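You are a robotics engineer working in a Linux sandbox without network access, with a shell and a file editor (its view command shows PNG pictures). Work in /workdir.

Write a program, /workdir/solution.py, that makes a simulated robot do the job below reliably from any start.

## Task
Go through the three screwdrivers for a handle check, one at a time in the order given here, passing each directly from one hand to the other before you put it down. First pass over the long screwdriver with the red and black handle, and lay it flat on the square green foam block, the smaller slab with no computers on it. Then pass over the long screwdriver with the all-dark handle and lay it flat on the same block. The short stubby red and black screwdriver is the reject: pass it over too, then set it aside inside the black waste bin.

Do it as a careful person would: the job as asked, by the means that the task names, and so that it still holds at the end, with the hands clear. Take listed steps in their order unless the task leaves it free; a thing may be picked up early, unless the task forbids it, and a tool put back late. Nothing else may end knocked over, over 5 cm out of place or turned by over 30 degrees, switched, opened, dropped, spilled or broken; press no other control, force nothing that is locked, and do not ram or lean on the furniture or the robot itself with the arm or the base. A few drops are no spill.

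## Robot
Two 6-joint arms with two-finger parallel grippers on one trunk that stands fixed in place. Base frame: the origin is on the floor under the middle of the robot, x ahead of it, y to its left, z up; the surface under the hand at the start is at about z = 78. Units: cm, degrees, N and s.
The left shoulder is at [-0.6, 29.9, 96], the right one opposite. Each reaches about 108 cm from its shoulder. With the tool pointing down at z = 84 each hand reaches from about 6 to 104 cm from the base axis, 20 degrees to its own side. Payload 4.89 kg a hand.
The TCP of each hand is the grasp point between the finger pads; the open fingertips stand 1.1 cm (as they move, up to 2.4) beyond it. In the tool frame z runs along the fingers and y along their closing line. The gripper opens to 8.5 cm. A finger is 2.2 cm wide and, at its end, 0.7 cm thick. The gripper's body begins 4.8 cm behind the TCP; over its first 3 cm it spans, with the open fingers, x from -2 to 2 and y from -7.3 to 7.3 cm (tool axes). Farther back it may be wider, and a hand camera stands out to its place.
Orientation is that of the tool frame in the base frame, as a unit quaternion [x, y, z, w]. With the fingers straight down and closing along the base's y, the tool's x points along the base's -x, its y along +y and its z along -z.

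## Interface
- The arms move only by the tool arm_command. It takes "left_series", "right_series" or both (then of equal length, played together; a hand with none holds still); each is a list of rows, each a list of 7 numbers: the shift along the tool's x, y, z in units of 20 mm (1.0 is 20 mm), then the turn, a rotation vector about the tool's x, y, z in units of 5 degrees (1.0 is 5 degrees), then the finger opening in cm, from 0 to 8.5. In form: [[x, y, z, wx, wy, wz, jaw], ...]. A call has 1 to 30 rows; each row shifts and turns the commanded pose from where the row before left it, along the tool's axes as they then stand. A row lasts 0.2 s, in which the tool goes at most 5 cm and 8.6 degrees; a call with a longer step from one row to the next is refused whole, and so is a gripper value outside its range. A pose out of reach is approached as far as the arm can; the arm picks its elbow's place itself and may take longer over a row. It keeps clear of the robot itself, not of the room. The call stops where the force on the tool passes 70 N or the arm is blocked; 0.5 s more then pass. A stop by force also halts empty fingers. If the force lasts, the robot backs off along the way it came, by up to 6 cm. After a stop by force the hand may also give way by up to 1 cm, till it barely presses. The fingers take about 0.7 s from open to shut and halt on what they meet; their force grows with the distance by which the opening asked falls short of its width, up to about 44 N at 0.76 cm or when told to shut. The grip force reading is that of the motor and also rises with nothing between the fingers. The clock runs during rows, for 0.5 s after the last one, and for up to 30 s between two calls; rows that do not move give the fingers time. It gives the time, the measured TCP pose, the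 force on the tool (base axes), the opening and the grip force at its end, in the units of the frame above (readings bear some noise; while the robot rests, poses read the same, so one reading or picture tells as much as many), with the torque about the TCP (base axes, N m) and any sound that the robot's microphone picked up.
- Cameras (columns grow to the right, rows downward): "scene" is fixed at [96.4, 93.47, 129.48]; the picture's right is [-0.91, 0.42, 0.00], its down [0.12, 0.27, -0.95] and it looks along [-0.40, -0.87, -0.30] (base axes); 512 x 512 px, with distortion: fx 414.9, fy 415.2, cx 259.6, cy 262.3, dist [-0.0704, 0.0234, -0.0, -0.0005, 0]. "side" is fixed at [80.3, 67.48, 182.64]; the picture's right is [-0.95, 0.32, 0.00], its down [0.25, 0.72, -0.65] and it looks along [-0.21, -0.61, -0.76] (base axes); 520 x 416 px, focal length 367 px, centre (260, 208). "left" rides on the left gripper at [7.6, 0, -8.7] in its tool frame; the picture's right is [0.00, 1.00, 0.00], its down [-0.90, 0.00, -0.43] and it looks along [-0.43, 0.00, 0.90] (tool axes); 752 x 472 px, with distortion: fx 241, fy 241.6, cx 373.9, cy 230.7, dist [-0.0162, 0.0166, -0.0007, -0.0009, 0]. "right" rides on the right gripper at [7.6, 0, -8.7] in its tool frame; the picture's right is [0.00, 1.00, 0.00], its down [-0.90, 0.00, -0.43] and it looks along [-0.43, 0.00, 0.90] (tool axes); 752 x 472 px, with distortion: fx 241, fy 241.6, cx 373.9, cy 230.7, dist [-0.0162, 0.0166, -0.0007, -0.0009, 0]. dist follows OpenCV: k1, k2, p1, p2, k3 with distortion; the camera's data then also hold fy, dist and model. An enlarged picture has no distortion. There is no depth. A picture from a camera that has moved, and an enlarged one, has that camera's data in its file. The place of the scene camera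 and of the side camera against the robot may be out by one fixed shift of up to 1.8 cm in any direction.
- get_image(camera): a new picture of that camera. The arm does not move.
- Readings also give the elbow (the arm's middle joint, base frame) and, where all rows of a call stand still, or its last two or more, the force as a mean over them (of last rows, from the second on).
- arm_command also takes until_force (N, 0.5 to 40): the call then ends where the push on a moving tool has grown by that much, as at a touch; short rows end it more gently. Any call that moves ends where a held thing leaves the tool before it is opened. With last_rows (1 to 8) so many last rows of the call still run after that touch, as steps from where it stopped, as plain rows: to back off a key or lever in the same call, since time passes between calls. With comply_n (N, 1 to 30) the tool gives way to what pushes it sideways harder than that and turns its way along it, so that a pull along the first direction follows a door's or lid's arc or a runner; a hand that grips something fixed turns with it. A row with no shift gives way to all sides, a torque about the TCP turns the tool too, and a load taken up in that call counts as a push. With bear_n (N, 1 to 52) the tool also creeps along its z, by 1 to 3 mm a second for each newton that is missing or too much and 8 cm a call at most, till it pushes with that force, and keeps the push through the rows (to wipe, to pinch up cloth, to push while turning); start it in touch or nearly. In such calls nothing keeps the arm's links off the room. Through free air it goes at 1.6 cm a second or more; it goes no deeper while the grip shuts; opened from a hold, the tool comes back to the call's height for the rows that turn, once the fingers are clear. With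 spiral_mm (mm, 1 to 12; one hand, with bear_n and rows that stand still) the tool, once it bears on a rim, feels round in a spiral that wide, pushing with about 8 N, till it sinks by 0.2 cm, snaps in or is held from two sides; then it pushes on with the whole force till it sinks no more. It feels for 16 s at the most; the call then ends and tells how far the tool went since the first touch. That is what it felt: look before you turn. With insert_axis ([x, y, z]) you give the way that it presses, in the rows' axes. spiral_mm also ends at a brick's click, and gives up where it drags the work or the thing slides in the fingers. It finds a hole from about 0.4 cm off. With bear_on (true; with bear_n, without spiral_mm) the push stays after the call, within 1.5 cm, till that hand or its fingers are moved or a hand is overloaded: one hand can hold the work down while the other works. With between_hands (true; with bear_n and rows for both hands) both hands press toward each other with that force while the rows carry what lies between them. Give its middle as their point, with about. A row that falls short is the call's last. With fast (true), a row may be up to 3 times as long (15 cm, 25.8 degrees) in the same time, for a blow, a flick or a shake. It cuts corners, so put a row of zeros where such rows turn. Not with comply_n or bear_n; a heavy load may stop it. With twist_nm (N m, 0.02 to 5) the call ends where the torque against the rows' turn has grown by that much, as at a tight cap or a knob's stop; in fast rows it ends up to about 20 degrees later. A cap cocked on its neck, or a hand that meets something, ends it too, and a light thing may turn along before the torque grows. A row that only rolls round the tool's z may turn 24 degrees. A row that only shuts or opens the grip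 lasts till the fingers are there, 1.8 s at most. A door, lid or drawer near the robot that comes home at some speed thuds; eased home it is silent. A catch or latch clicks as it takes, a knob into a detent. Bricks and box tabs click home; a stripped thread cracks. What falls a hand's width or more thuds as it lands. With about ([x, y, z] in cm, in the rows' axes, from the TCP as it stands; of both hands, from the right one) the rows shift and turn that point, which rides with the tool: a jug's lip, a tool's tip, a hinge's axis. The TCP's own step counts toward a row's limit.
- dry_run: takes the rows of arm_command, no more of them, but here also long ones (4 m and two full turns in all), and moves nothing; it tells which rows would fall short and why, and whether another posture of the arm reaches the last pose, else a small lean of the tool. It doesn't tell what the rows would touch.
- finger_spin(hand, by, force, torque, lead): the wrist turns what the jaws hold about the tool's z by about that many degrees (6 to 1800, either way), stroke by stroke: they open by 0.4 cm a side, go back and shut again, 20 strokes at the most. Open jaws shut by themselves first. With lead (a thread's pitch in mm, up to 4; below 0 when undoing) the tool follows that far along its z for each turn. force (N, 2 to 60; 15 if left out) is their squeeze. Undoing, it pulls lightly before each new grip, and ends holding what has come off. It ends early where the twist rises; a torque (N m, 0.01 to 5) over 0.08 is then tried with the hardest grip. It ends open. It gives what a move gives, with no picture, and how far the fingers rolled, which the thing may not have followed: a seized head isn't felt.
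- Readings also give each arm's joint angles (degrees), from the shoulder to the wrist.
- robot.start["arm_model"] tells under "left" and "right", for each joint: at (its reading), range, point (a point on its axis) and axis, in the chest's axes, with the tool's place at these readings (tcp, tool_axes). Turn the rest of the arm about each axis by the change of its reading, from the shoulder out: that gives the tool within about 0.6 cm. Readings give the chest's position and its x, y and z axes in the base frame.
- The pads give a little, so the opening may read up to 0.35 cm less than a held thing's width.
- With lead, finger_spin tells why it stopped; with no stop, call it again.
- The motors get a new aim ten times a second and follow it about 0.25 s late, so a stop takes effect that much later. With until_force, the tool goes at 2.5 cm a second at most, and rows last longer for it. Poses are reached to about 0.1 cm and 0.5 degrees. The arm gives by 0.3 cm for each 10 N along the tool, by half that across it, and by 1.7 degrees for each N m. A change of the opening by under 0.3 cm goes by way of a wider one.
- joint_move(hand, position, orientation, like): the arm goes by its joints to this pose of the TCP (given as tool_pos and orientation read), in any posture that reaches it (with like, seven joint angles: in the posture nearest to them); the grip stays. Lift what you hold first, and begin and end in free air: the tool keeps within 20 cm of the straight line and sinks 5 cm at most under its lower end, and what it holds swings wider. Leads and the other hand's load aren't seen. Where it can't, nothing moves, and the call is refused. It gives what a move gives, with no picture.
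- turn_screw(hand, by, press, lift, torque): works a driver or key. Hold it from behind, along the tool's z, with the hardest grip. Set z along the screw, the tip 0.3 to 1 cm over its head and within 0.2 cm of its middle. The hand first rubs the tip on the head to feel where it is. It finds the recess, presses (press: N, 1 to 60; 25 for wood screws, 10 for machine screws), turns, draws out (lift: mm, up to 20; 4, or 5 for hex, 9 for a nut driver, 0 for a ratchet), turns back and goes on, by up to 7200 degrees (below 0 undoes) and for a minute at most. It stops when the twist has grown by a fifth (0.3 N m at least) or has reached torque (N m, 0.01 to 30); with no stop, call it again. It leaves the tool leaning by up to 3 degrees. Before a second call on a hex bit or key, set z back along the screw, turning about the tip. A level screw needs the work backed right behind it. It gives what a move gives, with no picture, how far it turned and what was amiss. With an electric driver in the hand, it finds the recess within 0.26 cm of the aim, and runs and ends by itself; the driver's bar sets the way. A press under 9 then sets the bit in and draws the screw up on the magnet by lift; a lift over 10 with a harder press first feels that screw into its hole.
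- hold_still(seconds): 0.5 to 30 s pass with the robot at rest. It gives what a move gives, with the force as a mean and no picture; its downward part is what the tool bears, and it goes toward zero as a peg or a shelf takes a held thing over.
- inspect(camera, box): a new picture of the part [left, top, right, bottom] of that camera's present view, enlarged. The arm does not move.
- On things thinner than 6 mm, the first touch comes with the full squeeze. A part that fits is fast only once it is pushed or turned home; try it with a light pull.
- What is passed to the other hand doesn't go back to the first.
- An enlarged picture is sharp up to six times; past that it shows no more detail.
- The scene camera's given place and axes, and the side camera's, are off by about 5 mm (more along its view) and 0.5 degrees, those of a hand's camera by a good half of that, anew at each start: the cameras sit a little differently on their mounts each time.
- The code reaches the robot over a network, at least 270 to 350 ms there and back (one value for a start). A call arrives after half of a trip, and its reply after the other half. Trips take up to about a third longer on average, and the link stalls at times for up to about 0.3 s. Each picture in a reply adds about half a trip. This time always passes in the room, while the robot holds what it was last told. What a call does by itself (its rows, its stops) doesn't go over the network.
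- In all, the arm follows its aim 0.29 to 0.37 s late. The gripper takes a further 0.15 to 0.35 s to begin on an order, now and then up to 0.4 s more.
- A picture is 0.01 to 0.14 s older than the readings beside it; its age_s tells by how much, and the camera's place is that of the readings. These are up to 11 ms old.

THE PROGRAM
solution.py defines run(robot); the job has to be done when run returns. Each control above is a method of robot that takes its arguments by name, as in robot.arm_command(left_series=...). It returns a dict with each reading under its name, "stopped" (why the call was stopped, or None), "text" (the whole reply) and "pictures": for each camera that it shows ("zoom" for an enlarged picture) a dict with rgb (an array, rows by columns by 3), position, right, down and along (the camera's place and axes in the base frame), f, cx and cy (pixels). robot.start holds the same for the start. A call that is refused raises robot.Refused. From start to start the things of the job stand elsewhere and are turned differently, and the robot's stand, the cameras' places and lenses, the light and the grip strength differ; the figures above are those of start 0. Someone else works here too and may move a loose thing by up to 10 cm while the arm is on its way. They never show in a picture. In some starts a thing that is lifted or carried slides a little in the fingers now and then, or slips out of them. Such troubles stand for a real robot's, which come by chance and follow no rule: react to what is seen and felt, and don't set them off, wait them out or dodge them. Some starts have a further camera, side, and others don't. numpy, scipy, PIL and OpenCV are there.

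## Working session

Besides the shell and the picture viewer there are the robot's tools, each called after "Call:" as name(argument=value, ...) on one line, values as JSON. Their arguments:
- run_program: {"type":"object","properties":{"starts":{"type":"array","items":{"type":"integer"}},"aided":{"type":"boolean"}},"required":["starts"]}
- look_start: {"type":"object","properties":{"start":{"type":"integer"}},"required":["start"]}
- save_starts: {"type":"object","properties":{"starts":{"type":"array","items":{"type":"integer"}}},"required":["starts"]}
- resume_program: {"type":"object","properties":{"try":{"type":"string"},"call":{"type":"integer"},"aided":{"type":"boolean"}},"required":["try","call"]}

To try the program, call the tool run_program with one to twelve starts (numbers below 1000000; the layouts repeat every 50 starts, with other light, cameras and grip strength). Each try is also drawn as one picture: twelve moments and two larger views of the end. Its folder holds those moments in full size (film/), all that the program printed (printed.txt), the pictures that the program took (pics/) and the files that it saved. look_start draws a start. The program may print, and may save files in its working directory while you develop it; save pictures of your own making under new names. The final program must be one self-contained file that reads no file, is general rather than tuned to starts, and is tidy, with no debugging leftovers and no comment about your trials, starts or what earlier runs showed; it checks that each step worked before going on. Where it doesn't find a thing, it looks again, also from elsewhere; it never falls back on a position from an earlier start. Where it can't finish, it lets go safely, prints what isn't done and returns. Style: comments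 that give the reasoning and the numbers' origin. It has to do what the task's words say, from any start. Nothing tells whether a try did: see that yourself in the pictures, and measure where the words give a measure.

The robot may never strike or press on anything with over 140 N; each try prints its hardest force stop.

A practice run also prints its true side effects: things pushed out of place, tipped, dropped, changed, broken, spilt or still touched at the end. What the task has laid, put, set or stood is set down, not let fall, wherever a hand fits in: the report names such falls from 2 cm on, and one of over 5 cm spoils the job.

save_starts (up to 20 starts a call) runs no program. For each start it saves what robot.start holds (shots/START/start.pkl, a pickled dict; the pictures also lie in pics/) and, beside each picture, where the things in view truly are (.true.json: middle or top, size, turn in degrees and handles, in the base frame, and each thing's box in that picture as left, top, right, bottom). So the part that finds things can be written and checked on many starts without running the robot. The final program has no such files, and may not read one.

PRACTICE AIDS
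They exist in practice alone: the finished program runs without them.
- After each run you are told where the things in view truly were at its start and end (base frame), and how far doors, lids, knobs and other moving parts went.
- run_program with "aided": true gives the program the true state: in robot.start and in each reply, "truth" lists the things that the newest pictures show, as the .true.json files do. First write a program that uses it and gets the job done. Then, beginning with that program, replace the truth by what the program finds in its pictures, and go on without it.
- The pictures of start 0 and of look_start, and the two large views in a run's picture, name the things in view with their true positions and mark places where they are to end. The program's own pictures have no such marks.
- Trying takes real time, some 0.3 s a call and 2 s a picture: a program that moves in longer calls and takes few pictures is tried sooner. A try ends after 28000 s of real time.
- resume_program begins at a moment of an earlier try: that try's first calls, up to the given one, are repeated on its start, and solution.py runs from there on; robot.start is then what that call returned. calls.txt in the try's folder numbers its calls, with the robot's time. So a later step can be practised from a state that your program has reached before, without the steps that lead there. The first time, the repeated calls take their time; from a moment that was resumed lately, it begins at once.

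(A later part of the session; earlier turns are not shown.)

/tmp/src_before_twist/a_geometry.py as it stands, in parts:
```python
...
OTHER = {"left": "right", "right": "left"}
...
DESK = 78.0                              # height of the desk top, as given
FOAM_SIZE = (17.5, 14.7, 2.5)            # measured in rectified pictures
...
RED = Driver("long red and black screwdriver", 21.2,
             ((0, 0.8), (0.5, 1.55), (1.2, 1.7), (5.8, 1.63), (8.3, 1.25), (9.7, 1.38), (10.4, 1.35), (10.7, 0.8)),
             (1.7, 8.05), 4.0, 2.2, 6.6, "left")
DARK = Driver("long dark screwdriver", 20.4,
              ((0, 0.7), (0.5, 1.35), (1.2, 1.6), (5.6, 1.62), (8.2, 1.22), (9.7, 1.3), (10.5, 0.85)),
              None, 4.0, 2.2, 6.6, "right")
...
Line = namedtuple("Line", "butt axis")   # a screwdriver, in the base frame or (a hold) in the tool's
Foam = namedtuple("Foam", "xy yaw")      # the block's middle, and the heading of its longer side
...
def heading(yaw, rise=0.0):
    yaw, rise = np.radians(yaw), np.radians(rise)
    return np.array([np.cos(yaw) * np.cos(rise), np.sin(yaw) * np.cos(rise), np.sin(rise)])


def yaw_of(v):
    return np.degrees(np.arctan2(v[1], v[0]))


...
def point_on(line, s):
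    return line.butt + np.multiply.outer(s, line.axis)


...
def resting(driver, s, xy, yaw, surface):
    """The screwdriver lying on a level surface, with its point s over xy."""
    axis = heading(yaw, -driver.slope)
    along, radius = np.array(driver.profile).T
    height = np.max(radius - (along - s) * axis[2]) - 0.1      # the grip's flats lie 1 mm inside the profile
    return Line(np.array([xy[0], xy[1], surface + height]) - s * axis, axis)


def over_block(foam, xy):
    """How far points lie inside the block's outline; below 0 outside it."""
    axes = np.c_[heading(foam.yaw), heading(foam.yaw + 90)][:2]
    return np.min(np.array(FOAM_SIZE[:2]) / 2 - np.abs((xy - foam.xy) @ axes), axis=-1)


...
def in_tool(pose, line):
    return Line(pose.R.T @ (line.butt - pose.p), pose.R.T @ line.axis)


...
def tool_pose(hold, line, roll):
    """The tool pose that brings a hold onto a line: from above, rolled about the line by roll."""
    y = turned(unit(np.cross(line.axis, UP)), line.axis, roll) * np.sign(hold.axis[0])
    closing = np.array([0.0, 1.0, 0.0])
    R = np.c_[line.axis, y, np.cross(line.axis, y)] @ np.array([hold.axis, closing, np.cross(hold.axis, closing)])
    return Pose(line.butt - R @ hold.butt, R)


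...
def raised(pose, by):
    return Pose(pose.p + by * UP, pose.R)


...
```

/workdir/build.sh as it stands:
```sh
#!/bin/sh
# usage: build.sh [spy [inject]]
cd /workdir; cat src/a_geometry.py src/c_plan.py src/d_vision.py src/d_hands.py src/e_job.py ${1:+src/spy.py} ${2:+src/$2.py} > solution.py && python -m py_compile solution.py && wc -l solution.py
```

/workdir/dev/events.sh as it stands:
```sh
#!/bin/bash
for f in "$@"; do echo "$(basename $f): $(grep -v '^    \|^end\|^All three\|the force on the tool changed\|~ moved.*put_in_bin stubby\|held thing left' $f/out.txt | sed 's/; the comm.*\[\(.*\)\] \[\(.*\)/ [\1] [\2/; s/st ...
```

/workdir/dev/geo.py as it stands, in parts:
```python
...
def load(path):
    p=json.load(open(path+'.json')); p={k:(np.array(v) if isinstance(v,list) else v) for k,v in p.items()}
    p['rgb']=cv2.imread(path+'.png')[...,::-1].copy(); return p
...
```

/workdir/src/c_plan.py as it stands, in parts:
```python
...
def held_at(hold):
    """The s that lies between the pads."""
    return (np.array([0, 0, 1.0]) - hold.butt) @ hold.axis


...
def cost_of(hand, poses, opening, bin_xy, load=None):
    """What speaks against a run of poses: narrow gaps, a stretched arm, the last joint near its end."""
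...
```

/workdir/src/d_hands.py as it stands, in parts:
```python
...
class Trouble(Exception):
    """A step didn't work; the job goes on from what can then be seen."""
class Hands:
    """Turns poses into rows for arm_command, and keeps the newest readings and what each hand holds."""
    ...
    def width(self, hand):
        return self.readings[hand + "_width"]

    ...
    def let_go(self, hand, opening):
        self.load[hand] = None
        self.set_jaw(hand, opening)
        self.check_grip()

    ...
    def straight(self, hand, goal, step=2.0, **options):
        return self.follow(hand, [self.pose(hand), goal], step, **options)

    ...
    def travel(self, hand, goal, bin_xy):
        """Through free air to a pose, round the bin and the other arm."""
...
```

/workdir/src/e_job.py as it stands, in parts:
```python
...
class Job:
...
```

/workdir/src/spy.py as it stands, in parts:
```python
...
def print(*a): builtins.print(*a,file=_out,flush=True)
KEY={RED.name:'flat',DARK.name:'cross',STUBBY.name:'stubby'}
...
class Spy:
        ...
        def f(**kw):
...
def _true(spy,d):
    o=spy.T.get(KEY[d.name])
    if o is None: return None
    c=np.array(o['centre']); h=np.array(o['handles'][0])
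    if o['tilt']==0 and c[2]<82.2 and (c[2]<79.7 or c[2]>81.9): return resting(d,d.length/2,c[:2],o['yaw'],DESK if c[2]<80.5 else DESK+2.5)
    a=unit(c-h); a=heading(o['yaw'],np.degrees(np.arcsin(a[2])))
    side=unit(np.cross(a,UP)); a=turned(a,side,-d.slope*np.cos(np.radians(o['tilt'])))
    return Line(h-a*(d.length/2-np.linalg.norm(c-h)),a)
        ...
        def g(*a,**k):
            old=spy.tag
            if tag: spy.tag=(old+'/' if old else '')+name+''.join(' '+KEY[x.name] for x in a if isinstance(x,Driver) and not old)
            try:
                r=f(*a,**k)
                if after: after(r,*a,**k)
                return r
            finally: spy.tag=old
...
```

Call:
run_program(starts=[100,101,102,103,104,105,106,107,108,109,110,111], aided=true)

```text
start 100: the program ran to its end; ended at 460 s after 175 calls; force stops 0; side effects: none; picture: runs/015_start100/film.png
truly, at the start (base frame, cm): flat screwdriver middle [59.9, 38.3, 79.5], turned -48.0 degrees; foam block middle [70.5, -0.3, 79.2], turned 6.0 degrees; cross screwdriver middle [56.3, -39.5, 79.5], turned 174.0 degrees; stubby screwdriver middle [55.3, -18.1, 79.6], turned -52.0 degrees; waste bin middle [83.2, -35.5, 91.5], turned -166.0 degrees
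truly, at the end (base frame, cm): flat screwdriver middle [73.9, 0.8, 81.7], turned 79.0 degrees; foam block middle [70.5, -0.2, 79.2], turned 6.0 degrees; cross screwdriver middle [66.5, 1.6, 81.8], turned 84.0 degrees; stubby screwdriver middle [77.9, -37.4, 81.7], turned -144.0 degrees; waste bin middle [83.2, -35.5, 91.5], turned -166.0 degrees; network cable middle [50.3, 14.6, 78.3]
truly, parts that move: grey cable a-end plug latch turns from 0 (shut) to 4 (open) degrees: -0 at the start, -0 to -0 on the way, -0 at the end; node 1 cooling fan turns from 0 (shut) to 360 (open) degrees: -0 at the start, -0 to -0 on the way, -0 at the end; yellow cable a-end plug latch turns from 0 (shut) to 4 (open) degrees: -0 at the start, -0 to -0 on the way, -0 at the end; yellow cable b-end plug latch turns from 0 (shut) to 4 (open) degrees: -0 at the start, -0 to -0 on the way, -0 at the end; charge level button slides from 0 (shut) to 1 (open) mm: -0 at the start, -0 to -0 on the way, -0 at the end; monitor power button slides from 0 (shut) to 2 (open) mm: -0 at the start, -0 to -0 on the way, -0 at the end

start 101: the program ran to its end; ended at 513 s after 194 calls; force stops 0; side effects: none; picture: runs/015_start101/film.png
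truly, at the start (base frame, cm): flat screwdriver middle [69.6, 32.5, 79.5], turned -86.0 degrees; foam block middle [87.3, -2.5, 79.2], turned -78.0 degrees; cross screwdriver middle [63.0, -32.0, 79.5], turned 90.0 degrees; stubby screwdriver middle [60.0, -7.7, 79.6], turned 18.0 degrees; waste bin middle [80.9, -35.9, 91.5], turned 171.0 degrees
truly, at the end (base frame, cm): flat screwdriver middle [86.3, 1.0, 81.8], turned -178.0 degrees; foam block middle [87.3, -2.4, 79.2], turned -78.0 degrees; cross screwdriver middle [86.0, -5.7, 81.8], turned -178.0 degrees; stubby screwdriver middle [75.9, -38.0, 81.5], turned -146.0 degrees; waste bin middle [80.9, -35.9, 91.5], turned 171.0 degrees; network cable middle [55.3, 14.6, 78.3]
truly, parts that move: power strip switch turns from -11 (shut) to 11 (open) degrees: -11 at the start, -11 to -11 on the way, -11 at the end; node 1 cooling fan turns from 0 (shut) to 360 (open) degrees: -0 at the start, -0 to -0 on the way, -0 at the end; yellow cable b-end plug latch turns from 0 (shut) to 4 (open) degrees: -0 at the start, -0 to -0 on the way, -0 at the end; yellow cable a-end plug latch turns from 0 (shut) to 4 (open) degrees: -0 at the start, -0 to -0 on the way, -0 at the end; charge level button slides from 0 (shut) to 1 (open) mm: -0 at the start, -0 to -0 on the way, -0 at the end; node 1 power button slides from 0 (shut) to 1 (open) mm: -0 at the start, -0 to -0 on the way, -0 at the end

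start 102: the program ran to its end; ended at 501 s after 191 calls; force stops 0; side effects: screwdriver doesn't lie flat; picture: runs/015_start102/film.png
truly, at the start (base frame, cm): flat screwdriver middle [55.0, 38.2, 79.5], turned -171.0 degrees; foam block middle [73.2, 9.2, 79.2], turned 128.0 degrees; cross screwdriver middle [59.8, -43.1, 79.5], turned 50.0 degrees; stubby screwdriver middle [49.9, -16.6, 79.6], turned 161.0 degrees; waste bin middle [84.2, -28.1, 91.5], turned 78.0 degrees
truly, at the end (base frame, cm): flat screwdriver middle [75.3, 5.9, 82.0], turned 25.0 degrees; foam block middle [72.8, 9.3, 79.2], turned 127.0 degrees; cross screwdriver middle [72.4, 12.6, 81.3], turned 24.0 degrees; stubby screwdriver middle [79.3, -31.0, 81.6], turned -134.0 degrees; waste bin middle [84.2, -28.1, 91.5], turned 78.0 degrees; network cable middle [50.3, 14.6, 78.3]
truly, parts that move: node 1 cooling fan turns from 0 (shut) to 360 (open) degrees: -0 at the start, -0 to -0 on the way, -0 at the end; power strip switch turns from -11 (shut) to 11 (open) degrees: -11 at the start, -11 to -11 on the way, -11 at the end; yellow cable a-end plug latch turns from 0 (shut) to 4 (open) degrees: -0 at the start, -0 to -0 on the way, -0 at the end; yellow cable b-end plug latch turns from 0 (shut) to 4 (open) degrees: -0 at the start, -0 to -0 on the way, -0 at the end; charge level button slides from 0 (shut) to 1 (open) mm: -0 at the start, -0 to -0 on the way, -0 at the end; node 1 power button slides from 0 (shut) to 1 (open) mm: -0 at the start, -0 to -0 on the way, -0 at the end

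start 103: the program ran to its end; ended at 497 s after 196 calls; force stops 0; side effects: none; picture: runs/015_start103/film.png
truly, at the start (base frame, cm): flat screwdriver middle [54.8, 22.6, 79.5], turned -80.0 degrees; foam block middle [75.4, 1.7, 79.2], turned -167.0 degrees; cross screwdriver middle [51.1, -39.6, 79.5], turned 71.0 degrees; stubby screwdriver middle [41.0, -15.1, 79.6], turned -112.0 degrees; waste bin middle [76.4, -34.1, 91.5], turned -162.0 degrees
truly, at the end (base frame, cm): flat screwdriver middle [72.2, 3.2, 81.7], turned 88.0 degrees; foam block middle [75.4, 1.7, 79.2], turned -167.0 degrees; cross screwdriver middle [79.3, 3.5, 81.7], turned 85.0 degrees; stubby screwdriver middle [71.5, -36.3, 81.5], turned -141.0 degrees; waste bin middle [76.4, -34.1, 91.5], turned -162.0 degrees; network cable middle [45.3, 14.6, 78.3]
truly, parts that move: yellow cable b-end plug latch turns from 0 (shut) to 4 (open) degrees: -0 at the start, -0 to -0 on the way, -0 at the end; yellow cable a-end plug latch turns from 0 (shut) to 4 (open) degrees: -0 at the start, -0 to -0 on the way, -0 at the end; charge level button slides from 0 (shut) to 1 (open) mm: -0 at the start, -0 to -0 on the way, -0 at the end; monitor power button slides from 0 (shut) to 2 (open) mm: -0 at the start, -0 to -0 on the way, -0 at the end

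start 104: the program ran to its end; ended at 406 s after 154 calls; force stops 0; side effects: none; picture: runs/015_start104/film.png
truly, at the start (base frame, cm): flat screwdriver middle [57.5, 15.0, 79.5], turned 121.0 degrees; foam block middle [80.2, -4.8, 79.2], turned -162.0 degrees; cross screwdriver middle [51.1, -37.4, 79.5], turned 56.0 degrees; stubby screwdriver middle [41.8, -15.9, 79.6], turned -56.0 degrees; waste bin middle [72.8, -36.9, 91.5], turned 1.0 degrees
truly, at the end (base frame, cm): flat screwdriver middle [76.5, -4.2, 82.0], turned 98.0 degrees; foam block middle [80.2, -4.8, 79.2], turned -162.0 degrees; cross screwdriver middle [83.2, -6.2, 82.0], turned -90.0 degrees; stubby screwdriver middle [67.8, -38.9, 81.2], turned -142.0 degrees; waste bin middle [72.8, -36.9, 91.5], turned 1.0 degrees; network cable middle [45.3, 14.6, 78.3]
truly, parts that move: yellow cable b-end plug latch turns from 0 (shut) to 4 (open) degrees: -0 at the start, -0 to -0 on the way, -0 at the end; yellow cable a-end plug latch turns from 0 (shut) to 4 (open) degrees: -0 at the start, -0 to -0 on the way, -0 at the end; charge level button slides from 0 (shut) to 1 (open) mm: -0 at the start, -0 to -0 on the way, -0 at the end

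start 105: the program ran to its end; ended at 458 s after 177 calls; force stops 0; side effects: none; picture: runs/015_start105/film.png
truly, at the start (base frame, cm): flat screwdriver middle [51.6, 38.7, 79.5], turned -161.0 degrees; foam block middle [77.1, -0.7, 79.2], turned -5.0 degrees; cross screwdriver middle [53.0, -32.0, 79.5], turned 90.0 degrees; stubby screwdriver middle [47.4, -12.8, 79.6], turned 88.0 degrees; waste bin middle [73.5, -31.0, 91.5], turned 125.0 degrees
truly, at the end (base frame, cm): flat screwdriver middle [74.3, 1.3, 81.7], turned 69.0 degrees; foam block middle [77.1, -0.7, 79.2], turned -5.0 degrees; cross screwdriver middle [80.8, -0.3, 81.7], turned 69.0 degrees; stubby screwdriver middle [68.2, -32.3, 81.7], turned -147.0 degrees; waste bin middle [73.5, -31.0, 91.5], turned 125.0 degrees; network cable middle [45.3, 14.6, 78.3]
truly, parts that move: node 1 cooling fan turns from 0 (shut) to 360 (open) degrees: -0 at the start, -0 to -0 on the way, -0 at the end; power strip switch turns from -11 (shut) to 11 (open) degrees: -11 at the start, -11 to -11 on the way, -11 at the end; yellow cable b-end plug latch turns from 0 (shut) to 4 (open) degrees: -0 at the start, -0 to -0 on the way, -0 at the end; yellow cable a-end plug latch turns from 0 (shut) to 4 (open) degrees: -0 at the start, -0 to -0 on the way, -0 at the end; charge level button slides from 0 (shut) to 1 (open) mm: -0 at the start, -0 to -0 on the way, -0 at the end; monitor power button slides from 0 (shut) to 2 (open) mm: -0 at the start, -0 to -0 on the way, -0 at the end

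start 106: the program ran to its end; ended at 528 s after 208 calls; force stops 0; side effects: none; picture: runs/015_start106/film.png
truly, at the start (base frame, cm): flat screwdriver middle [63.5, 25.6, 79.5], turned 78.0 degrees; foam block middle [71.4, 1.1, 79.2], turned 95.0 degrees; cross screwdriver middle [59.8, -43.9, 79.5], turned -148.0 degrees; stubby screwdriver middle [58.8, -18.3, 79.6], turned -58.0 degrees; waste bin middle [84.8, -26.2, 91.5], turned -174.0 degrees
truly, at the end (base frame, cm): flat screwdriver middle [70.4, 3.9, 81.8], turned 176.0 degrees; foam block middle [71.4, 1.2, 79.2], turned 96.0 degrees; cross screwdriver middle [71.6, -2.4, 81.7], turned -5.0 degrees; stubby screwdriver middle [80.0, -28.7, 81.3], turned -138.0 degrees; waste bin middle [84.8, -26.2, 91.5], turned -174.0 degrees; network cable middle [50.3, 14.6, 78.3]
truly, parts that move: yellow cable b-end plug latch turns from 0 (shut) to 4 (open) degrees: -0 at the start, -0 to -0 on the way, -0 at the end; yellow cable a-end plug latch turns from 0 (shut) to 4 (open) degrees: -0 at the start, -0 to -0 on the way, -0 at the end; charge level button slides from 0 (shut) to 1 (open) mm: -0 at the start, -0 to -0 on the way, -0 at the end; node 1 power button slides from 0 (shut) to 1 (open) mm: -0 at the start, -0 to -0 on the way, -0 at the end; monitor power button slides from 0 (shut) to 2 (open) mm: -0 at the start, -0 to -0 on the way, -0 at the end

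start 107: the program ran to its end; ended at 477 s after 174 calls; force stops 0; side effects: none; picture: runs/015_start107/film.png
truly, at the start (base frame, cm): flat screwdriver middle [56.7, 42.6, 79.5], turned -147.0 degrees; foam block middle [70.9, 2.9, 79.2], turned -80.0 degrees; cross screwdriver middle [52.9, -33.9, 79.5], turned 36.0 degrees; stubby screwdriver middle [44.3, -13.5, 79.6], turned 65.0 degrees; waste bin middle [80.0, -31.4, 91.5], turned 92.0 degrees
truly, at the end (base frame, cm): flat screwdriver middle [69.9, 8.1, 81.7], turned 175.0 degrees; foam block middle [71.5, 3.6, 79.2], turned -79.0 degrees; cross screwdriver middle [69.9, -0.2, 81.8], turned 179.0 degrees; stubby screwdriver middle [75.4, -34.2, 81.5], turned -135.0 degrees; waste bin middle [80.0, -31.4, 91.5], turned 92.0 degrees; network cable middle [50.3, 19.6, 78.3]
truly, parts that move: power strip switch turns from -11 (shut) to 11 (open) degrees: -11 at the start, -11 to -11 on the way, -11 at the end; node 1 cooling fan turns from 0 (shut) to 360 (open) degrees: -0 at the start, -0 to -0 on the way, -0 at the end; yellow cable a-end plug latch turns from 0 (shut) to 4 (open) degrees: -0 at the start, -0 to -0 on the way, -0 at the end; yellow cable b-end plug latch turns from 0 (shut) to 4 (open) degrees: -0 at the start, -0 to -0 on the way, -0 at the end; charge level button slides from 0 (shut) to 1 (open) mm: -0 at the start, -0 to -0 on the way, -0 at the end

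start 108: the program ran to its end; ended at 470 s after 172 calls; force stops 0; side effects: none; picture: runs/015_start108/film.png
truly, at the start (base frame, cm): flat screwdriver middle [68.0, 36.0, 79.5], turned 90.0 degrees; foam block middle [89.0, -11.8, 79.2], turned 64.0 degrees; cross screwdriver middle [61.8, -47.2, 79.5], turned -7.0 degrees; stubby screwdriver middle [54.8, -23.9, 79.6], turned 76.0 degrees; waste bin middle [87.1, -40.1, 91.5], turned -1.0 degrees
truly, at the end (base frame, cm): flat screwdriver middle [90.1, -8.8, 81.6], turned 143.0 degrees; foam block middle [89.6, -12.6, 79.2], turned 63.0 degrees; cross screwdriver middle [85.5, -14.3, 81.8], turned 144.0 degrees; stubby screwdriver middle [82.2, -42.1, 81.2], turned -140.0 degrees; waste bin middle [87.1, -40.1, 91.5], turned -1.0 degrees; network cable middle [55.3, 14.6, 78.3]
truly, parts that move: yellow cable a-end plug latch turns from 0 (shut) to 4 (open) degrees: -0 at the start, -0 to -0 on the way, -0 at the end; node 1 power button slides from 0 (shut) to 1 (open) mm: -0 at the start, -0 to -0 on the way, -0 at the end; yellow cable b-end plug latch turns from 0 (shut) to 4 (open) degrees: -0 at the start, -0 to -0 on the way, -0 at the end; charge level button slides from 0 (shut) to 1 (open) mm: -0 at the start, -0 to -0 on the way, -0 at the end; monitor power button slides from 0 (shut) to 2 (open) mm: -0 at the start, -0 to -0 on the way, -0 at the end

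start 109: the program ran to its end; ended at 506 s after 194 calls; force stops 0; side effects: none; picture: runs/015_start109/film.png
truly, at the start (base frame, cm): flat screwdriver middle [60.8, 38.9, 79.5], turned -97.0 degrees; foam block middle [71.0, 0.3, 79.2], turned -95.0 degrees; cross screwdriver middle [57.7, -32.0, 79.5], turned -132.0 degrees; stubby screwdriver middle [49.0, -12.2, 79.6], turned -15.0 degrees; waste bin middle [84.8, -31.9, 91.5], turned -170.0 degrees
truly, at the end (base frame, cm): flat screwdriver middle [70.2, 3.7, 81.8], turned 164.0 degrees; foam block middle [70.9, 0.3, 79.2], turned -95.0 degrees; cross screwdriver middle [68.8, -2.3, 81.7], turned 158.0 degrees; stubby screwdriver middle [78.7, -32.1, 82.3], turned -168.0 degrees; waste bin middle [84.8, -31.9, 91.5], turned -170.0 degrees; network cable middle [50.3, 19.6, 78.3]
truly, parts that move: power strip switch turns from -11 (shut) to 11 (open) degrees: -11 at the start, -11 to -11 on the way, -11 at the end; grey cable b-end plug latch turns from 0 (shut) to 4 (open) degrees: -0 at the start, -0 to -0 on the way, -0 at the end; node 1 cooling fan turns from 0 (shut) to 360 (open) degrees: -0 at the start, -0 to -0 on the way, -0 at the end; yellow cable a-end plug latch turns from 0 (shut) to 4 (open) degrees: -0 at the start, -0 to -0 on the way, -0 at the end; yellow cable b-end plug latch turns from 0 (shut) to 4 (open) degrees: -0 at the start, -0 to -0 on the way, -0 at the end; charge level button slides from 0 (shut) to 1 (open) mm: -0 at the start, -0 to -0 on the way, -0 at the end; monitor power button slides from 0 (shut) to 2 (open) mm: -0 at the start, -0 to -0 on the way, -0 at the end

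start 110: the program ran to its end; ended at 490 s after 181 calls; force stops 0; side effects: none; picture: runs/015_start110/film.png
truly, at the start (base frame, cm): flat screwdriver middle [63.0, 31.0, 79.5], turned 90.0 degrees; foam block middle [85.6, -6.8, 79.2], turned 165.0 degrees; cross screwdriver middle [63.4, -23.5, 79.5], turned 87.0 degrees; stubby screwdriver middle [53.0, -16.5, 79.6], turned 37.0 degrees; waste bin middle [81.4, -41.4, 91.5], turned -5.0 degrees
truly, at the end (base frame, cm): flat screwdriver middle [85.9, -3.3, 81.7], turned 150.0 degrees; foam block middle [85.5, -6.8, 79.2], turned 165.0 degrees; cross screwdriver middle [83.6, -9.9, 81.7], turned 150.0 degrees; stubby screwdriver middle [75.8, -42.8, 81.7], turned -149.0 degrees; waste bin middle [81.4, -41.4, 91.5], turned -5.0 degrees
truly, parts that move: yellow cable a-end plug latch turns from 0 (shut) to 4 (open) degrees: -0 at the start, -0 to -0 on the way, -0 at the end; node 1 power button slides from 0 (shut) to 1 (open) mm: -0 at the start, -0 to -0 on the way, -0 at the end; node 1 cooling fan turns from 0 (shut) to 360 (open) degrees: -0 at the start, -0 to -0 on the way, -0 at the end; charge level button slides from 0 (shut) to 1 (open) mm: -0 at the start, -0 to -0 on the way, -0 at the end; yellow cable b-end plug latch turns from 0 (shut) to 4 (open) degrees: -0 at the start, -0 to -0 on the way, -0 at the end

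start 111: the program ran to its end; ended at 536 s after 203 calls; force stops 0; side effects: screwdriver doesn't lie flat; picture: runs/015_start111/film.png
truly, at the start (base frame, cm): flat screwdriver middle [43.2, 34.5, 79.5], turned -41.0 degrees; foam block middle [78.4, -6.2, 79.2], turned 40.0 degrees; cross screwdriver middle [55.7, -21.1, 79.5], turned -89.0 degrees; stubby screwdriver middle [39.9, -17.4, 79.6], turned -133.0 degrees; waste bin middle [77.7, -44.3, 91.5], turned -106.0 degrees
truly, at the end (base frame, cm): flat screwdriver middle [81.2, -3.8, 81.7], turned 113.0 degrees; foam block middle [78.5, -6.2, 79.2], turned 40.0 degrees; cross screwdriver middle [75.4, -8.8, 81.3], turned -65.0 degrees; stubby screwdriver middle [74.1, -47.0, 79.3], turned -139.0 degrees; waste bin middle [77.7, -44.3, 91.5], turned -106.0 degrees
truly, parts that move: grey cable a-end plug latch turns from 0 (shut) to 4 (open) degrees: -0 at the start, -0 to -0 on the way, -0 at the end; yellow cable a-end plug latch turns from 0 (shut) to 4 (open) degrees: -0 at the start, -0 to -0 on the way, -0 at the end; node 1 cooling fan turns from 0 (shut) to 360 (open) degrees: -0 at the start, -0 to -0 on the way, -0 at the end; yellow cable b-end plug latch turns from 0 (shut) to 4 (open) degrees: -0 at the start, -0 to -0 on the way, -0 at the end; charge level button slides from 0 (shut) to 1 (open) mm: -0 at the start, -0 to -0 on the way, -0 at the end; monitor power button slides from 0 (shut) to 2 (open) mm: -0 at the start, -0 to -0 on the way, -0 at the end
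```

```bash
cd /workdir; dev/events.sh runs/015_start*; for f in runs/015_start*; do echo $f $(grep '^end' $f/out.txt | python -c "
import sys,ast
l=sys.stdin.read(); d=ast.literal_eval(l[l.index('{'):]); print({k:(v[0][2],v[2]) for k,v in d.items() if k in('flat','cross')})"); done
```

```text
015_start100: DROP flat 0 [55.7 25.1 89.1] yaw -71|RED: slip left hand|hole -8.0 tilt 173|DROP cross 0 [ 59.9 -16.   88.9] yaw -135|DARK: slip right hand|hole -8.0 tilt 0|
015_start101: DROP flat 0 [65.1 21.9 89.3] yaw -89|RED: slip left hand|hole -10.0 tilt 0| ~77 cross [59.4, -36.7, 79.5] 91.0 0|doubt 78 pick cross|DARK: it isn't where it was seen|DROP cross 0 [ 58.1 -37.5  89.2] yaw 90|DARK: slip right hand|hole 10.0 tilt 157|
015_start102: DROP flat 1 [69.7  8.  89.3] yaw -123|RED: slip right hand|hole 20.0 tilt 37|DARK: slip right hand|hole 10.0 tilt 22|DROP cross 1 [72.2 10.1 89.4] yaw 163|DARK: slip left hand|hole None tilt 173|
015_start103: DROP flat 0 [53.3 30.6 88.9] yaw -80|RED: slip left hand|hole 12.0 tilt 22|DARK: slip right hand|hole 6.0 tilt 22|DROP cross 0 [ 48.  -47.6  87.8] yaw 72|DARK: slip right hand|hole 6.0 tilt 22|
015_start104: DROP cross 1 [67.5 -2.3 89.1] yaw 92|DARK: slip left hand|hole 54.0 tilt 65|
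015_start105: DROP flat 0 [58.2 33.3 89.6] yaw -143|RED: slip left hand|hole 10.0 tilt 22|DROP cross 0 [ 49.8 -23.4  89.3] yaw 91|DARK: slip right hand|hole 6.0 tilt 22|
015_start106: DROP flat 0 [60.8 13.  89.2] yaw -20|RED: slip left hand|hole -8.0 tilt 0| ~72 cross [62.0, -39.0, 79.5] -150.0 0|doubt 73 pick cross|DARK: it isn't where it was seen|DROP cross 0 [ 62.3 -16.7  89.2] yaw -122|DARK: slip right hand|hole -8.0 tilt 0|DARK: slip right hand|hole 8.0 tilt 22|
015_start107: DROP flat 0 [59.1 24.8 89.2] yaw -115|RED: slip left hand|hole 12.0 tilt 22|DROP cross 1 [68.7  0.5 89. ] yaw 143|DARK: slip left hand|hole None tilt 54|
015_start108: DROP flat 1 [81.1 -1.6 89.3] yaw -158|RED: slip right hand|hole 40.0 tilt 115|DROP cross 0 [ 54.4 -46.7  89.1] yaw -7|DARK: slip right hand|hole 10.0 tilt 157|
015_start109: RED: slip left hand|hole None tilt 79|DROP flat 0 [65.4 48.9 82.7] yaw -102|RED: slip left hand|hole None tilt 79|DROP cross 0 [58.8 -8.9 89.1] yaw -108|DARK: slip right hand|hole 10.0 tilt 22|
015_start110: DROP flat 0 [64.9 18.1 89.2] yaw 14|RED: slip left hand|hole 10.0 tilt 22|DROP cross 0 [64.2 -1.5 88.9] yaw -126|DARK: slip right hand|hole 50.0 tilt 65|doubt 95 pick cross|
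015_start111: DROP flat 0 [55.  15.2 89. ] yaw 144|RED: slip left hand|hole -4.0 tilt 173|DARK: slip right hand|hole 10.0 tilt 22|DROP cross 1 [62.8 -2.5 89.2] yaw 70|DARK: slip left hand|hole -8.0 tilt 173|
runs/015_start100 {'flat': (81.7, 101), 'cross': (81.8, 79)}
runs/015_start101 {'flat': (81.8, 79), 'cross': (81.8, 79)}
runs/015_start102 {'flat': (82.0, 22), 'cross': (81.3, 173)}
runs/015_start103 {'flat': (81.7, 101), 'cross': (81.7, 101)}
runs/015_start104 {'flat': (82.0, 0), 'cross': (82.0, 65)}
runs/015_start105 {'flat': (81.7, 101), 'cross': (81.7, 101)}
runs/015_start106 {'flat': (81.8, 79), 'cross': (81.7, 101)}
runs/015_start107 {'flat': (81.7, 101), 'cross': (81.8, 79)}
runs/015_start108 {'flat': (81.6, 115), 'cross': (81.8, 79)}
runs/015_start109 {'flat': (81.8, 79), 'cross': (81.7, 101)}
runs/015_start110 {'flat': (81.7, 101), 'cross': (81.7, 101)}
runs/015_start111 {'flat': (81.7, 101), 'cross': (81.3, 173)}
```

```bash
cd /workdir; grep -n -A14 'DROP cross' runs/014_start83/out.txt | cut -c1-200; sed -n 95,110p runs/014_start83/calls.txt | cut -c1-150; grep '^end' runs/014_start83/out.txt
```

```text
32:DROP cross 1 [66.6  3.3 89.2] yaw -99
33-long dark screwdriver: it slipped out of the left hand
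34-    bin 103 [ 0.62 -0.33]
35-    foam 103 find cross/survey [-0.09  0.16] -0.3
36-    cand 104 cross e1.14 0.92 0.81 sh 0.6 0.25 [-0.3  0.3  0.  -3.1 -0.2]
37-    fit 108 pick cross/seen_again m0.85 c0.87 [-0.5  0.2  0.  -3.1 -0.2]
38-   ! 112 263.6 pick cross stopped in row 10 (left hand): the force on the tool changed by as muc 5.1 8.47 [66.07, 3.15, 82.26] [45.89, -44.01, 119.99]
39-long dark screwdriver: the left hand met something
40-    bin 118 [ 0.44 -0.3 ]
41-    foam 118 find cross/survey [-0.09  0.16] -0.4
42-    cand 119 cross e1.14 0.92 0.81 sh 0.6 0.25 [-0.3  0.3  0.  -3.2 -0.2]
43-    fit 123 pick cross/seen_again m0.86 c0.90 [-0.5  0.2  0.  -3.1 -0.2]
44-   ! 127 297.1 pick cross stopped in row 9 (left hand): the force on the tool changed by as much 5.02 8.47 [67.23, 5.64, 82.33] [45.94, -43.93, 120.07]
45-long dark screwdriver: the left hand met something
46-    bin 133 [ 0.47 -0.35]
95 222.9 s get_image
96 227.8 s arm_command
97 230.0 s arm_command
98 232.1 s arm_command
99 233.7 s arm_command
100 238.0 s arm_command
101 240.5 s arm_command
102 240.9 s get_image
103 241.4 s get_image
104 246.0 s inspect
105 249.3 s arm_command
106 251.4 s arm_command
107 254.9 s arm_command
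108 255.2 s get_image
109 257.4 s arm_command
110 260.0 s arm_command
end 611.4 {'flat': ([71.9, 1.8, 81.8], 66.0, 79), 'foam': ([75.1, -0.8, 79.2], -13.0, 0), 'cross': ([64.1, -1.9, 79.3], -111.0, 79), 'stubby': ([48.5, -24.3, 79.6], 156.0, 0), 'waste': ([75.7, -29.3, 91.5], -93.0, 0)}
```

```bash
cd /workdir; cat > src/pre.py <<'EOF'

_init=Job.__init__
def _i(job,robot):
    _init(job,robot); job.passed={RED,DARK}; job.laid={RED}; job.hands.dropped={DARK}
    for h in OTHER: job.hands.jaw[h]=job.hands.width(h)
Job.__init__=_i
EOF
./build.sh spy pre
```

```text
1616 solution.py
```

Call:
resume_program(try="014_start83", call=101, aided=true)

```text
start 83: the program ran to its end; ended at 569 s after 126 calls; force stops 0; side effects: none; picture: runs/016_start83/film.png
truly, at the start (base frame, cm): flat screwdriver middle [63.3, 29.7, 79.5], turned -87.0 degrees; foam block middle [74.6, -0.8, 79.2], turned -15.0 degrees; cross screwdriver middle [59.9, -36.2, 79.5], turned -88.0 degrees; stubby screwdriver middle [48.5, -24.3, 79.6], turned 156.0 degrees; waste bin middle [75.7, -29.3, 91.5], turned -93.0 degrees
truly, at the end (base frame, cm): flat screwdriver middle [72.4, 2.2, 81.8], turned 64.0 degrees; foam block middle [75.2, -0.8, 79.2], turned -15.0 degrees; cross screwdriver middle [77.4, -3.4, 82.0], turned -115.0 degrees; stubby screwdriver middle [71.2, -32.1, 81.7], turned -134.0 degrees; waste bin middle [76.1, -29.3, 91.5], turned -94.0 degrees; network cable middle [50.3, 14.6, 78.3]
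truly, parts that move: node 1 cooling fan turns from 0 (shut) to 360 (open) degrees: -0 at the start, -0 to -0 on the way, -0 at the end; yellow cable b-end plug latch turns from 0 (shut) to 4 (open) degrees: -0 at the start, -0 to -0 on the way, -0 at the end; yellow cable a-end plug latch turns from 0 (shut) to 4 (open) degrees: -0 at the start, -0 to -0 on the way, -0 at the end; node 1 power button slides from 0 (shut) to 1 (open) mm: -0 at the start, -0 to -0 on the way, -0 at the end; charge level button slides from 0 (shut) to 1 (open) mm: -0 at the start, -0 to -0 on the way, -0 at the end
```

```bash
cd /workdir; cat runs/016_start83/out.txt | cut -c1-190
```

```text
    bin 4 [ 0.48 -0.34]
    foam 4 find flat/survey [-0.09  0.14] 0.1
    cand 5 flat e1.14 0.91 0.73 sh 0.6 0.16 [-0.3  0.3 -0.  -2.7  0. ]
    fit 9 pick flat/seen_again m0.87 c0.93 [-0.3  0.1 -0.  -2.9  0. ]
    took 14 right 3.37 s 5.3 axis [0.96 0.   0.28]
long red and black screwdriver: it slipped out of the right hand
   ! 16 271.1 find flat/survey stopped in row 1 (right hand): the held thing left the tool; the comma 8.49 0.0 [45.92, 44.06, 119.99] [66.59, 16.65, 90.19]
    bin 21 [ 0.45 -0.32]
    foam 21 find flat/survey [-0.09  0.16] 0.3
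    cand 22 flat e1.12 0.9 0.74 sh 0.6 0.13 [-0.3  0.3  0.1 -3.2 -0.4]
    fit 26 pick flat/seen_again m0.78 c0.83 [-0.3  0.1  0.1 -3.4 -0.4]
hole None tilt 79
    took 32 right 3.02 s 5.5 axis [ 0.94  0.   -0.34]
    block 37 m0.87 [0.08 0.27] 0.5
   ! 39 330.0 lay flat stopped in row 14 (right hand): the force on the tool changed by as mu 8.49 3.02 [46.13, 44.06, 120.07] [70.36, -2.3, 83.22]
    letgo 41 right [70.36 -2.3  83.23]
    bin 47 [ 0.41 -0.29]
    foam 47 find flat/survey [-0.08  0.2 ] 0.2
    cand 48 flat e1.07 0.84 0.64 0.64 sh 0.6 0.18 [ 0.  -0.1  0.1 -3.5 -0.4]
    bin 50 [ 0.42 -0.28]
    foam 50 find cross/survey [-0.07  0.2 ] 0.2
    cand 51 cross e1.13 0.92 0.81 sh 0.41 0.12 [-0.2  0.2 -0.  -0.1  0. ]
    fit 55 pick cross/seen_again m0.93 c0.96 [-0.4  0.   0.  -0.6  0. ]
hole -10.0 tilt 0
    took 62 left 3.44 s 2.2 axis [0.77 0.   0.64]
    block 67 m0.83 [0.1  0.14] -0.1
   ! 69 401.0 lay cross stopped in row 13 (left hand): the force on the tool changed by as muc 3.44 8.51 [81.77, 4.48, 83.52] [46.03, -43.97, 119.99]
    letgo 71 left [81.75  4.38 83.56]
    bin 77 [ 0.47 -0.29]
    foam 77 find cross/survey [-0.11  0.17] 0.2
    cand 78 cross e1.10 0.87 0.8 0.73 sh 0.6 0.2 [-0.3  0.1  0.1  1.7 -0.3]
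    bin 80 [ 0.48 -0.29]
    foam 80 find stubby/survey [-0.1   0.17] 0.3
    cand 81 stubby e1.09 0.87 0.74 sh 0.6 0.09 [-0.2 -0.1 -0.  -0.7  0. ]
    fit 85 pick stubby/seen_again m0.87 c0.93 [-0.2 -0.1 -0.  -1.   0. ]
    took 90 left 3.58 s 2.2 axis [0.99 0.   0.16]
    held 95 pass_over stubby/check_hold m0.82 fit [-0.2  0.2  0.1 -8.5 -0.8] plan [-0.2  0.2  0.  -8.  -0.2]
    took 99 right 0.6 s 8.2 axis [-0.57  0.   -0.82]
    letgo 100 left [52.65 10.4  92.03]
    held 104 pass_over stubby/check_hold m0.75 fit [-0.3 -0.2 -0.3 -3.9 -1.2] plan [-0.2 -0.7 -0.2 -7.8 -0.3]
    bin 109 [-0.09 -0.01]
   ! 114 536.2 put_in_bin stopped in row 22 (right hand): the force on the tool changed by as mu 8.5 0.6 [52.0, 22.01, 122.0] [72.4, -30.74, 87.07]
   ~ moved 116 put_in_bin stubby [73.2, -30.3, 82.9] -127.0 -> [71.2, -32.1, 81.7] -134.0 117
    letgo 116 right [ 72.4  -30.74  87.07]
    bin 122 [ 0.47 -0.27]
    foam 122 find flat/survey [-0.11  0.16] 0.3
    cand 123 flat e1.07 0.84 0.64 0.64 sh 0.6 0.18 [-0.  -0.1  0.1 -3.4 -0.4]
    bin 125 [ 0.47 -0.29]
    foam 125 find cross/survey [-0.11  0.16] 0.3
    cand 126 cross e1.10 0.88 0.8 0.73 sh 0.6 0.19 [-0.3  0.1  0.1  1.7 -0.3]
All three were passed over; the long ones lie on the block, the stubby is in the bin.
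end 557.2 {'flat': ([72.4, 2.2, 81.8], 64.0, 79), 'foam': ([75.2, -0.8, 79.2], -15.0, 0), 'cross': ([77.4, -3.4, 82.0], -115.0, 22), 'stubby': ([71.2, -32.1, 81.7], -134.0, 117), 'waste': ([
```

View /workdir/runs/016_start83/film.png

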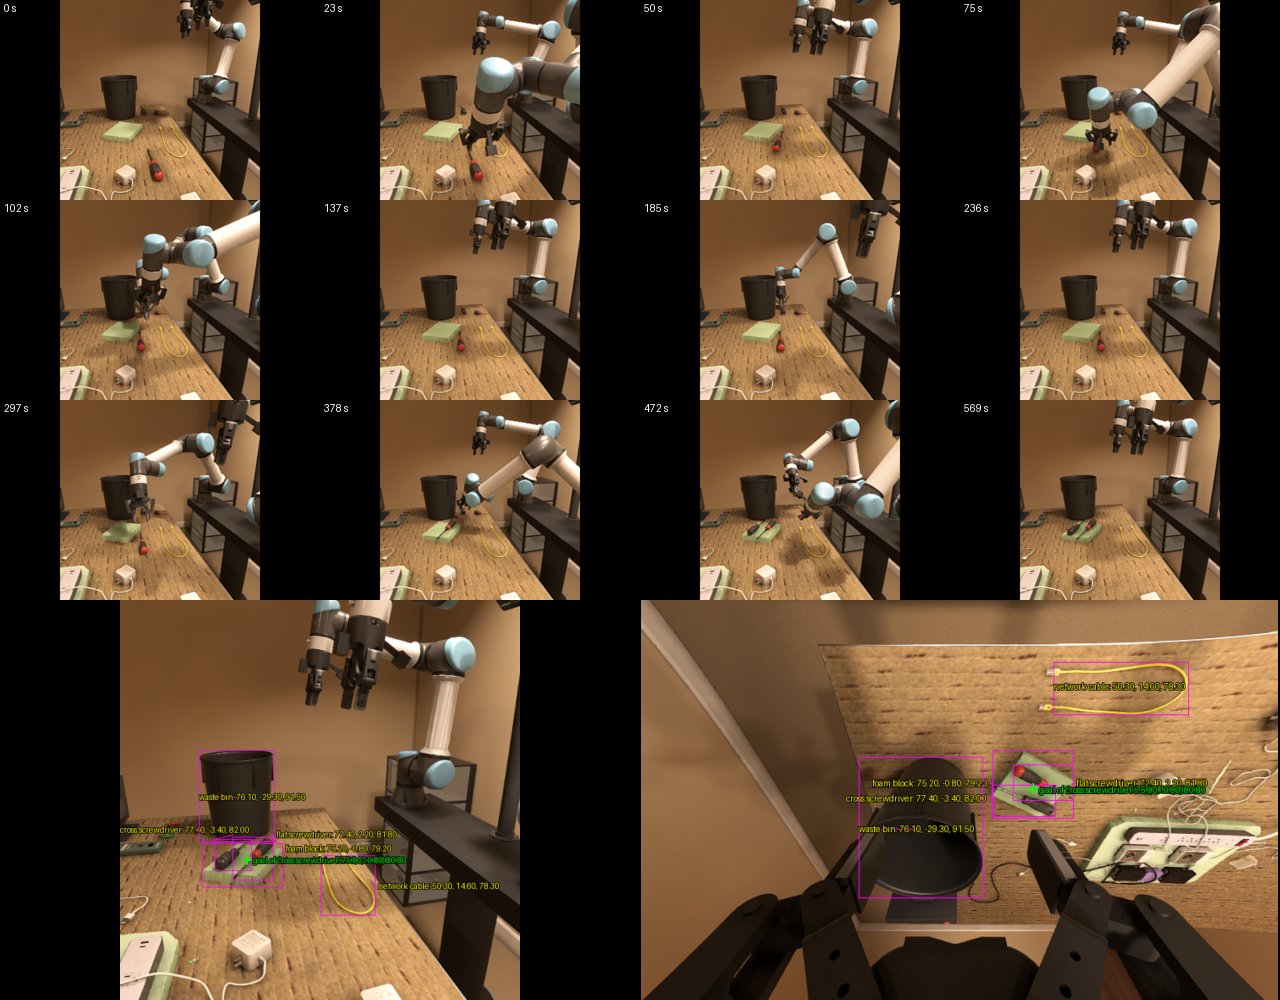

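```bash
cd /workdir; cat > src/beside.py <<'EOF'

# dev only: put each long screwdriver down right against the block's side once
_rng=np.random.default_rng(int(time.time()*1000)%2**31); _todo={RED,DARK}; _pass=Job.pass_over
def _p(job,d):
    if d not in _todo: return _pass(job,d)
    _todo.discard(d); H=job.hands; hand=d.giver; hold=H.load[hand][1]; f=job.foam; opts=[]
    for k in range(4):
        n=heading(f.yaw+90*k)
        if n[0]>0.2: continue
        for sgn in(1,-1):
            ax=heading(f.yaw+90*k+90*sgn)
            xy=f.xy+n[:2]*(FOAM_SIZE[k%2]/2+1.85)+ax[:2]*_rng.uniform(-5,-1)
            P=tool_pose(hold,resting(d,5.0,xy,yaw_of(ax),DESK+2.7),0.0)
            c=cost_of(hand,[P,raised(P,7)],5.2,job.bin,(d,hold))
            if np.isfinite(c): opts.append((c+_rng.uniform(0,3)+3*n[0],P))
    P=min(opts,key=lambda o:o[0])[1]
    H.travel(hand,raised(P,7),job.bin); H.straight(hand,P,0.5,until_force=6); H.let_go(hand,4.2); H.straight(hand,raised(P,8)); H.dropped.add(d)
    print('BESIDE',KEY[d.name]); raise Trouble('put beside')
Job.pass_over=_p
_gr=Hands.grasp
def _g(H,hand,d,g,f):
    if f==8:
        t=_true(H.robot,d); T=H.robot.T['foam']; F=Foam(np.array(T['centre'][:2]),T['yaw']+76.7)
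        print('grasp s%.1f'%held_at(g.hold),'true edge dist at s=1,5,9,13',(-over_block(F,point_on(t,np.array([1.,5,9,13]))[:,:2])).round(1),'off %.1f'%in_tool(g.pose,Line(point_on(t,held_at(g.hold)),t.axis)).butt[1])
    return _gr(H,hand,d,g,f)
Hands.grasp=_g
EOF
./build.sh spy beside
```

```text
1636 solution.py
```

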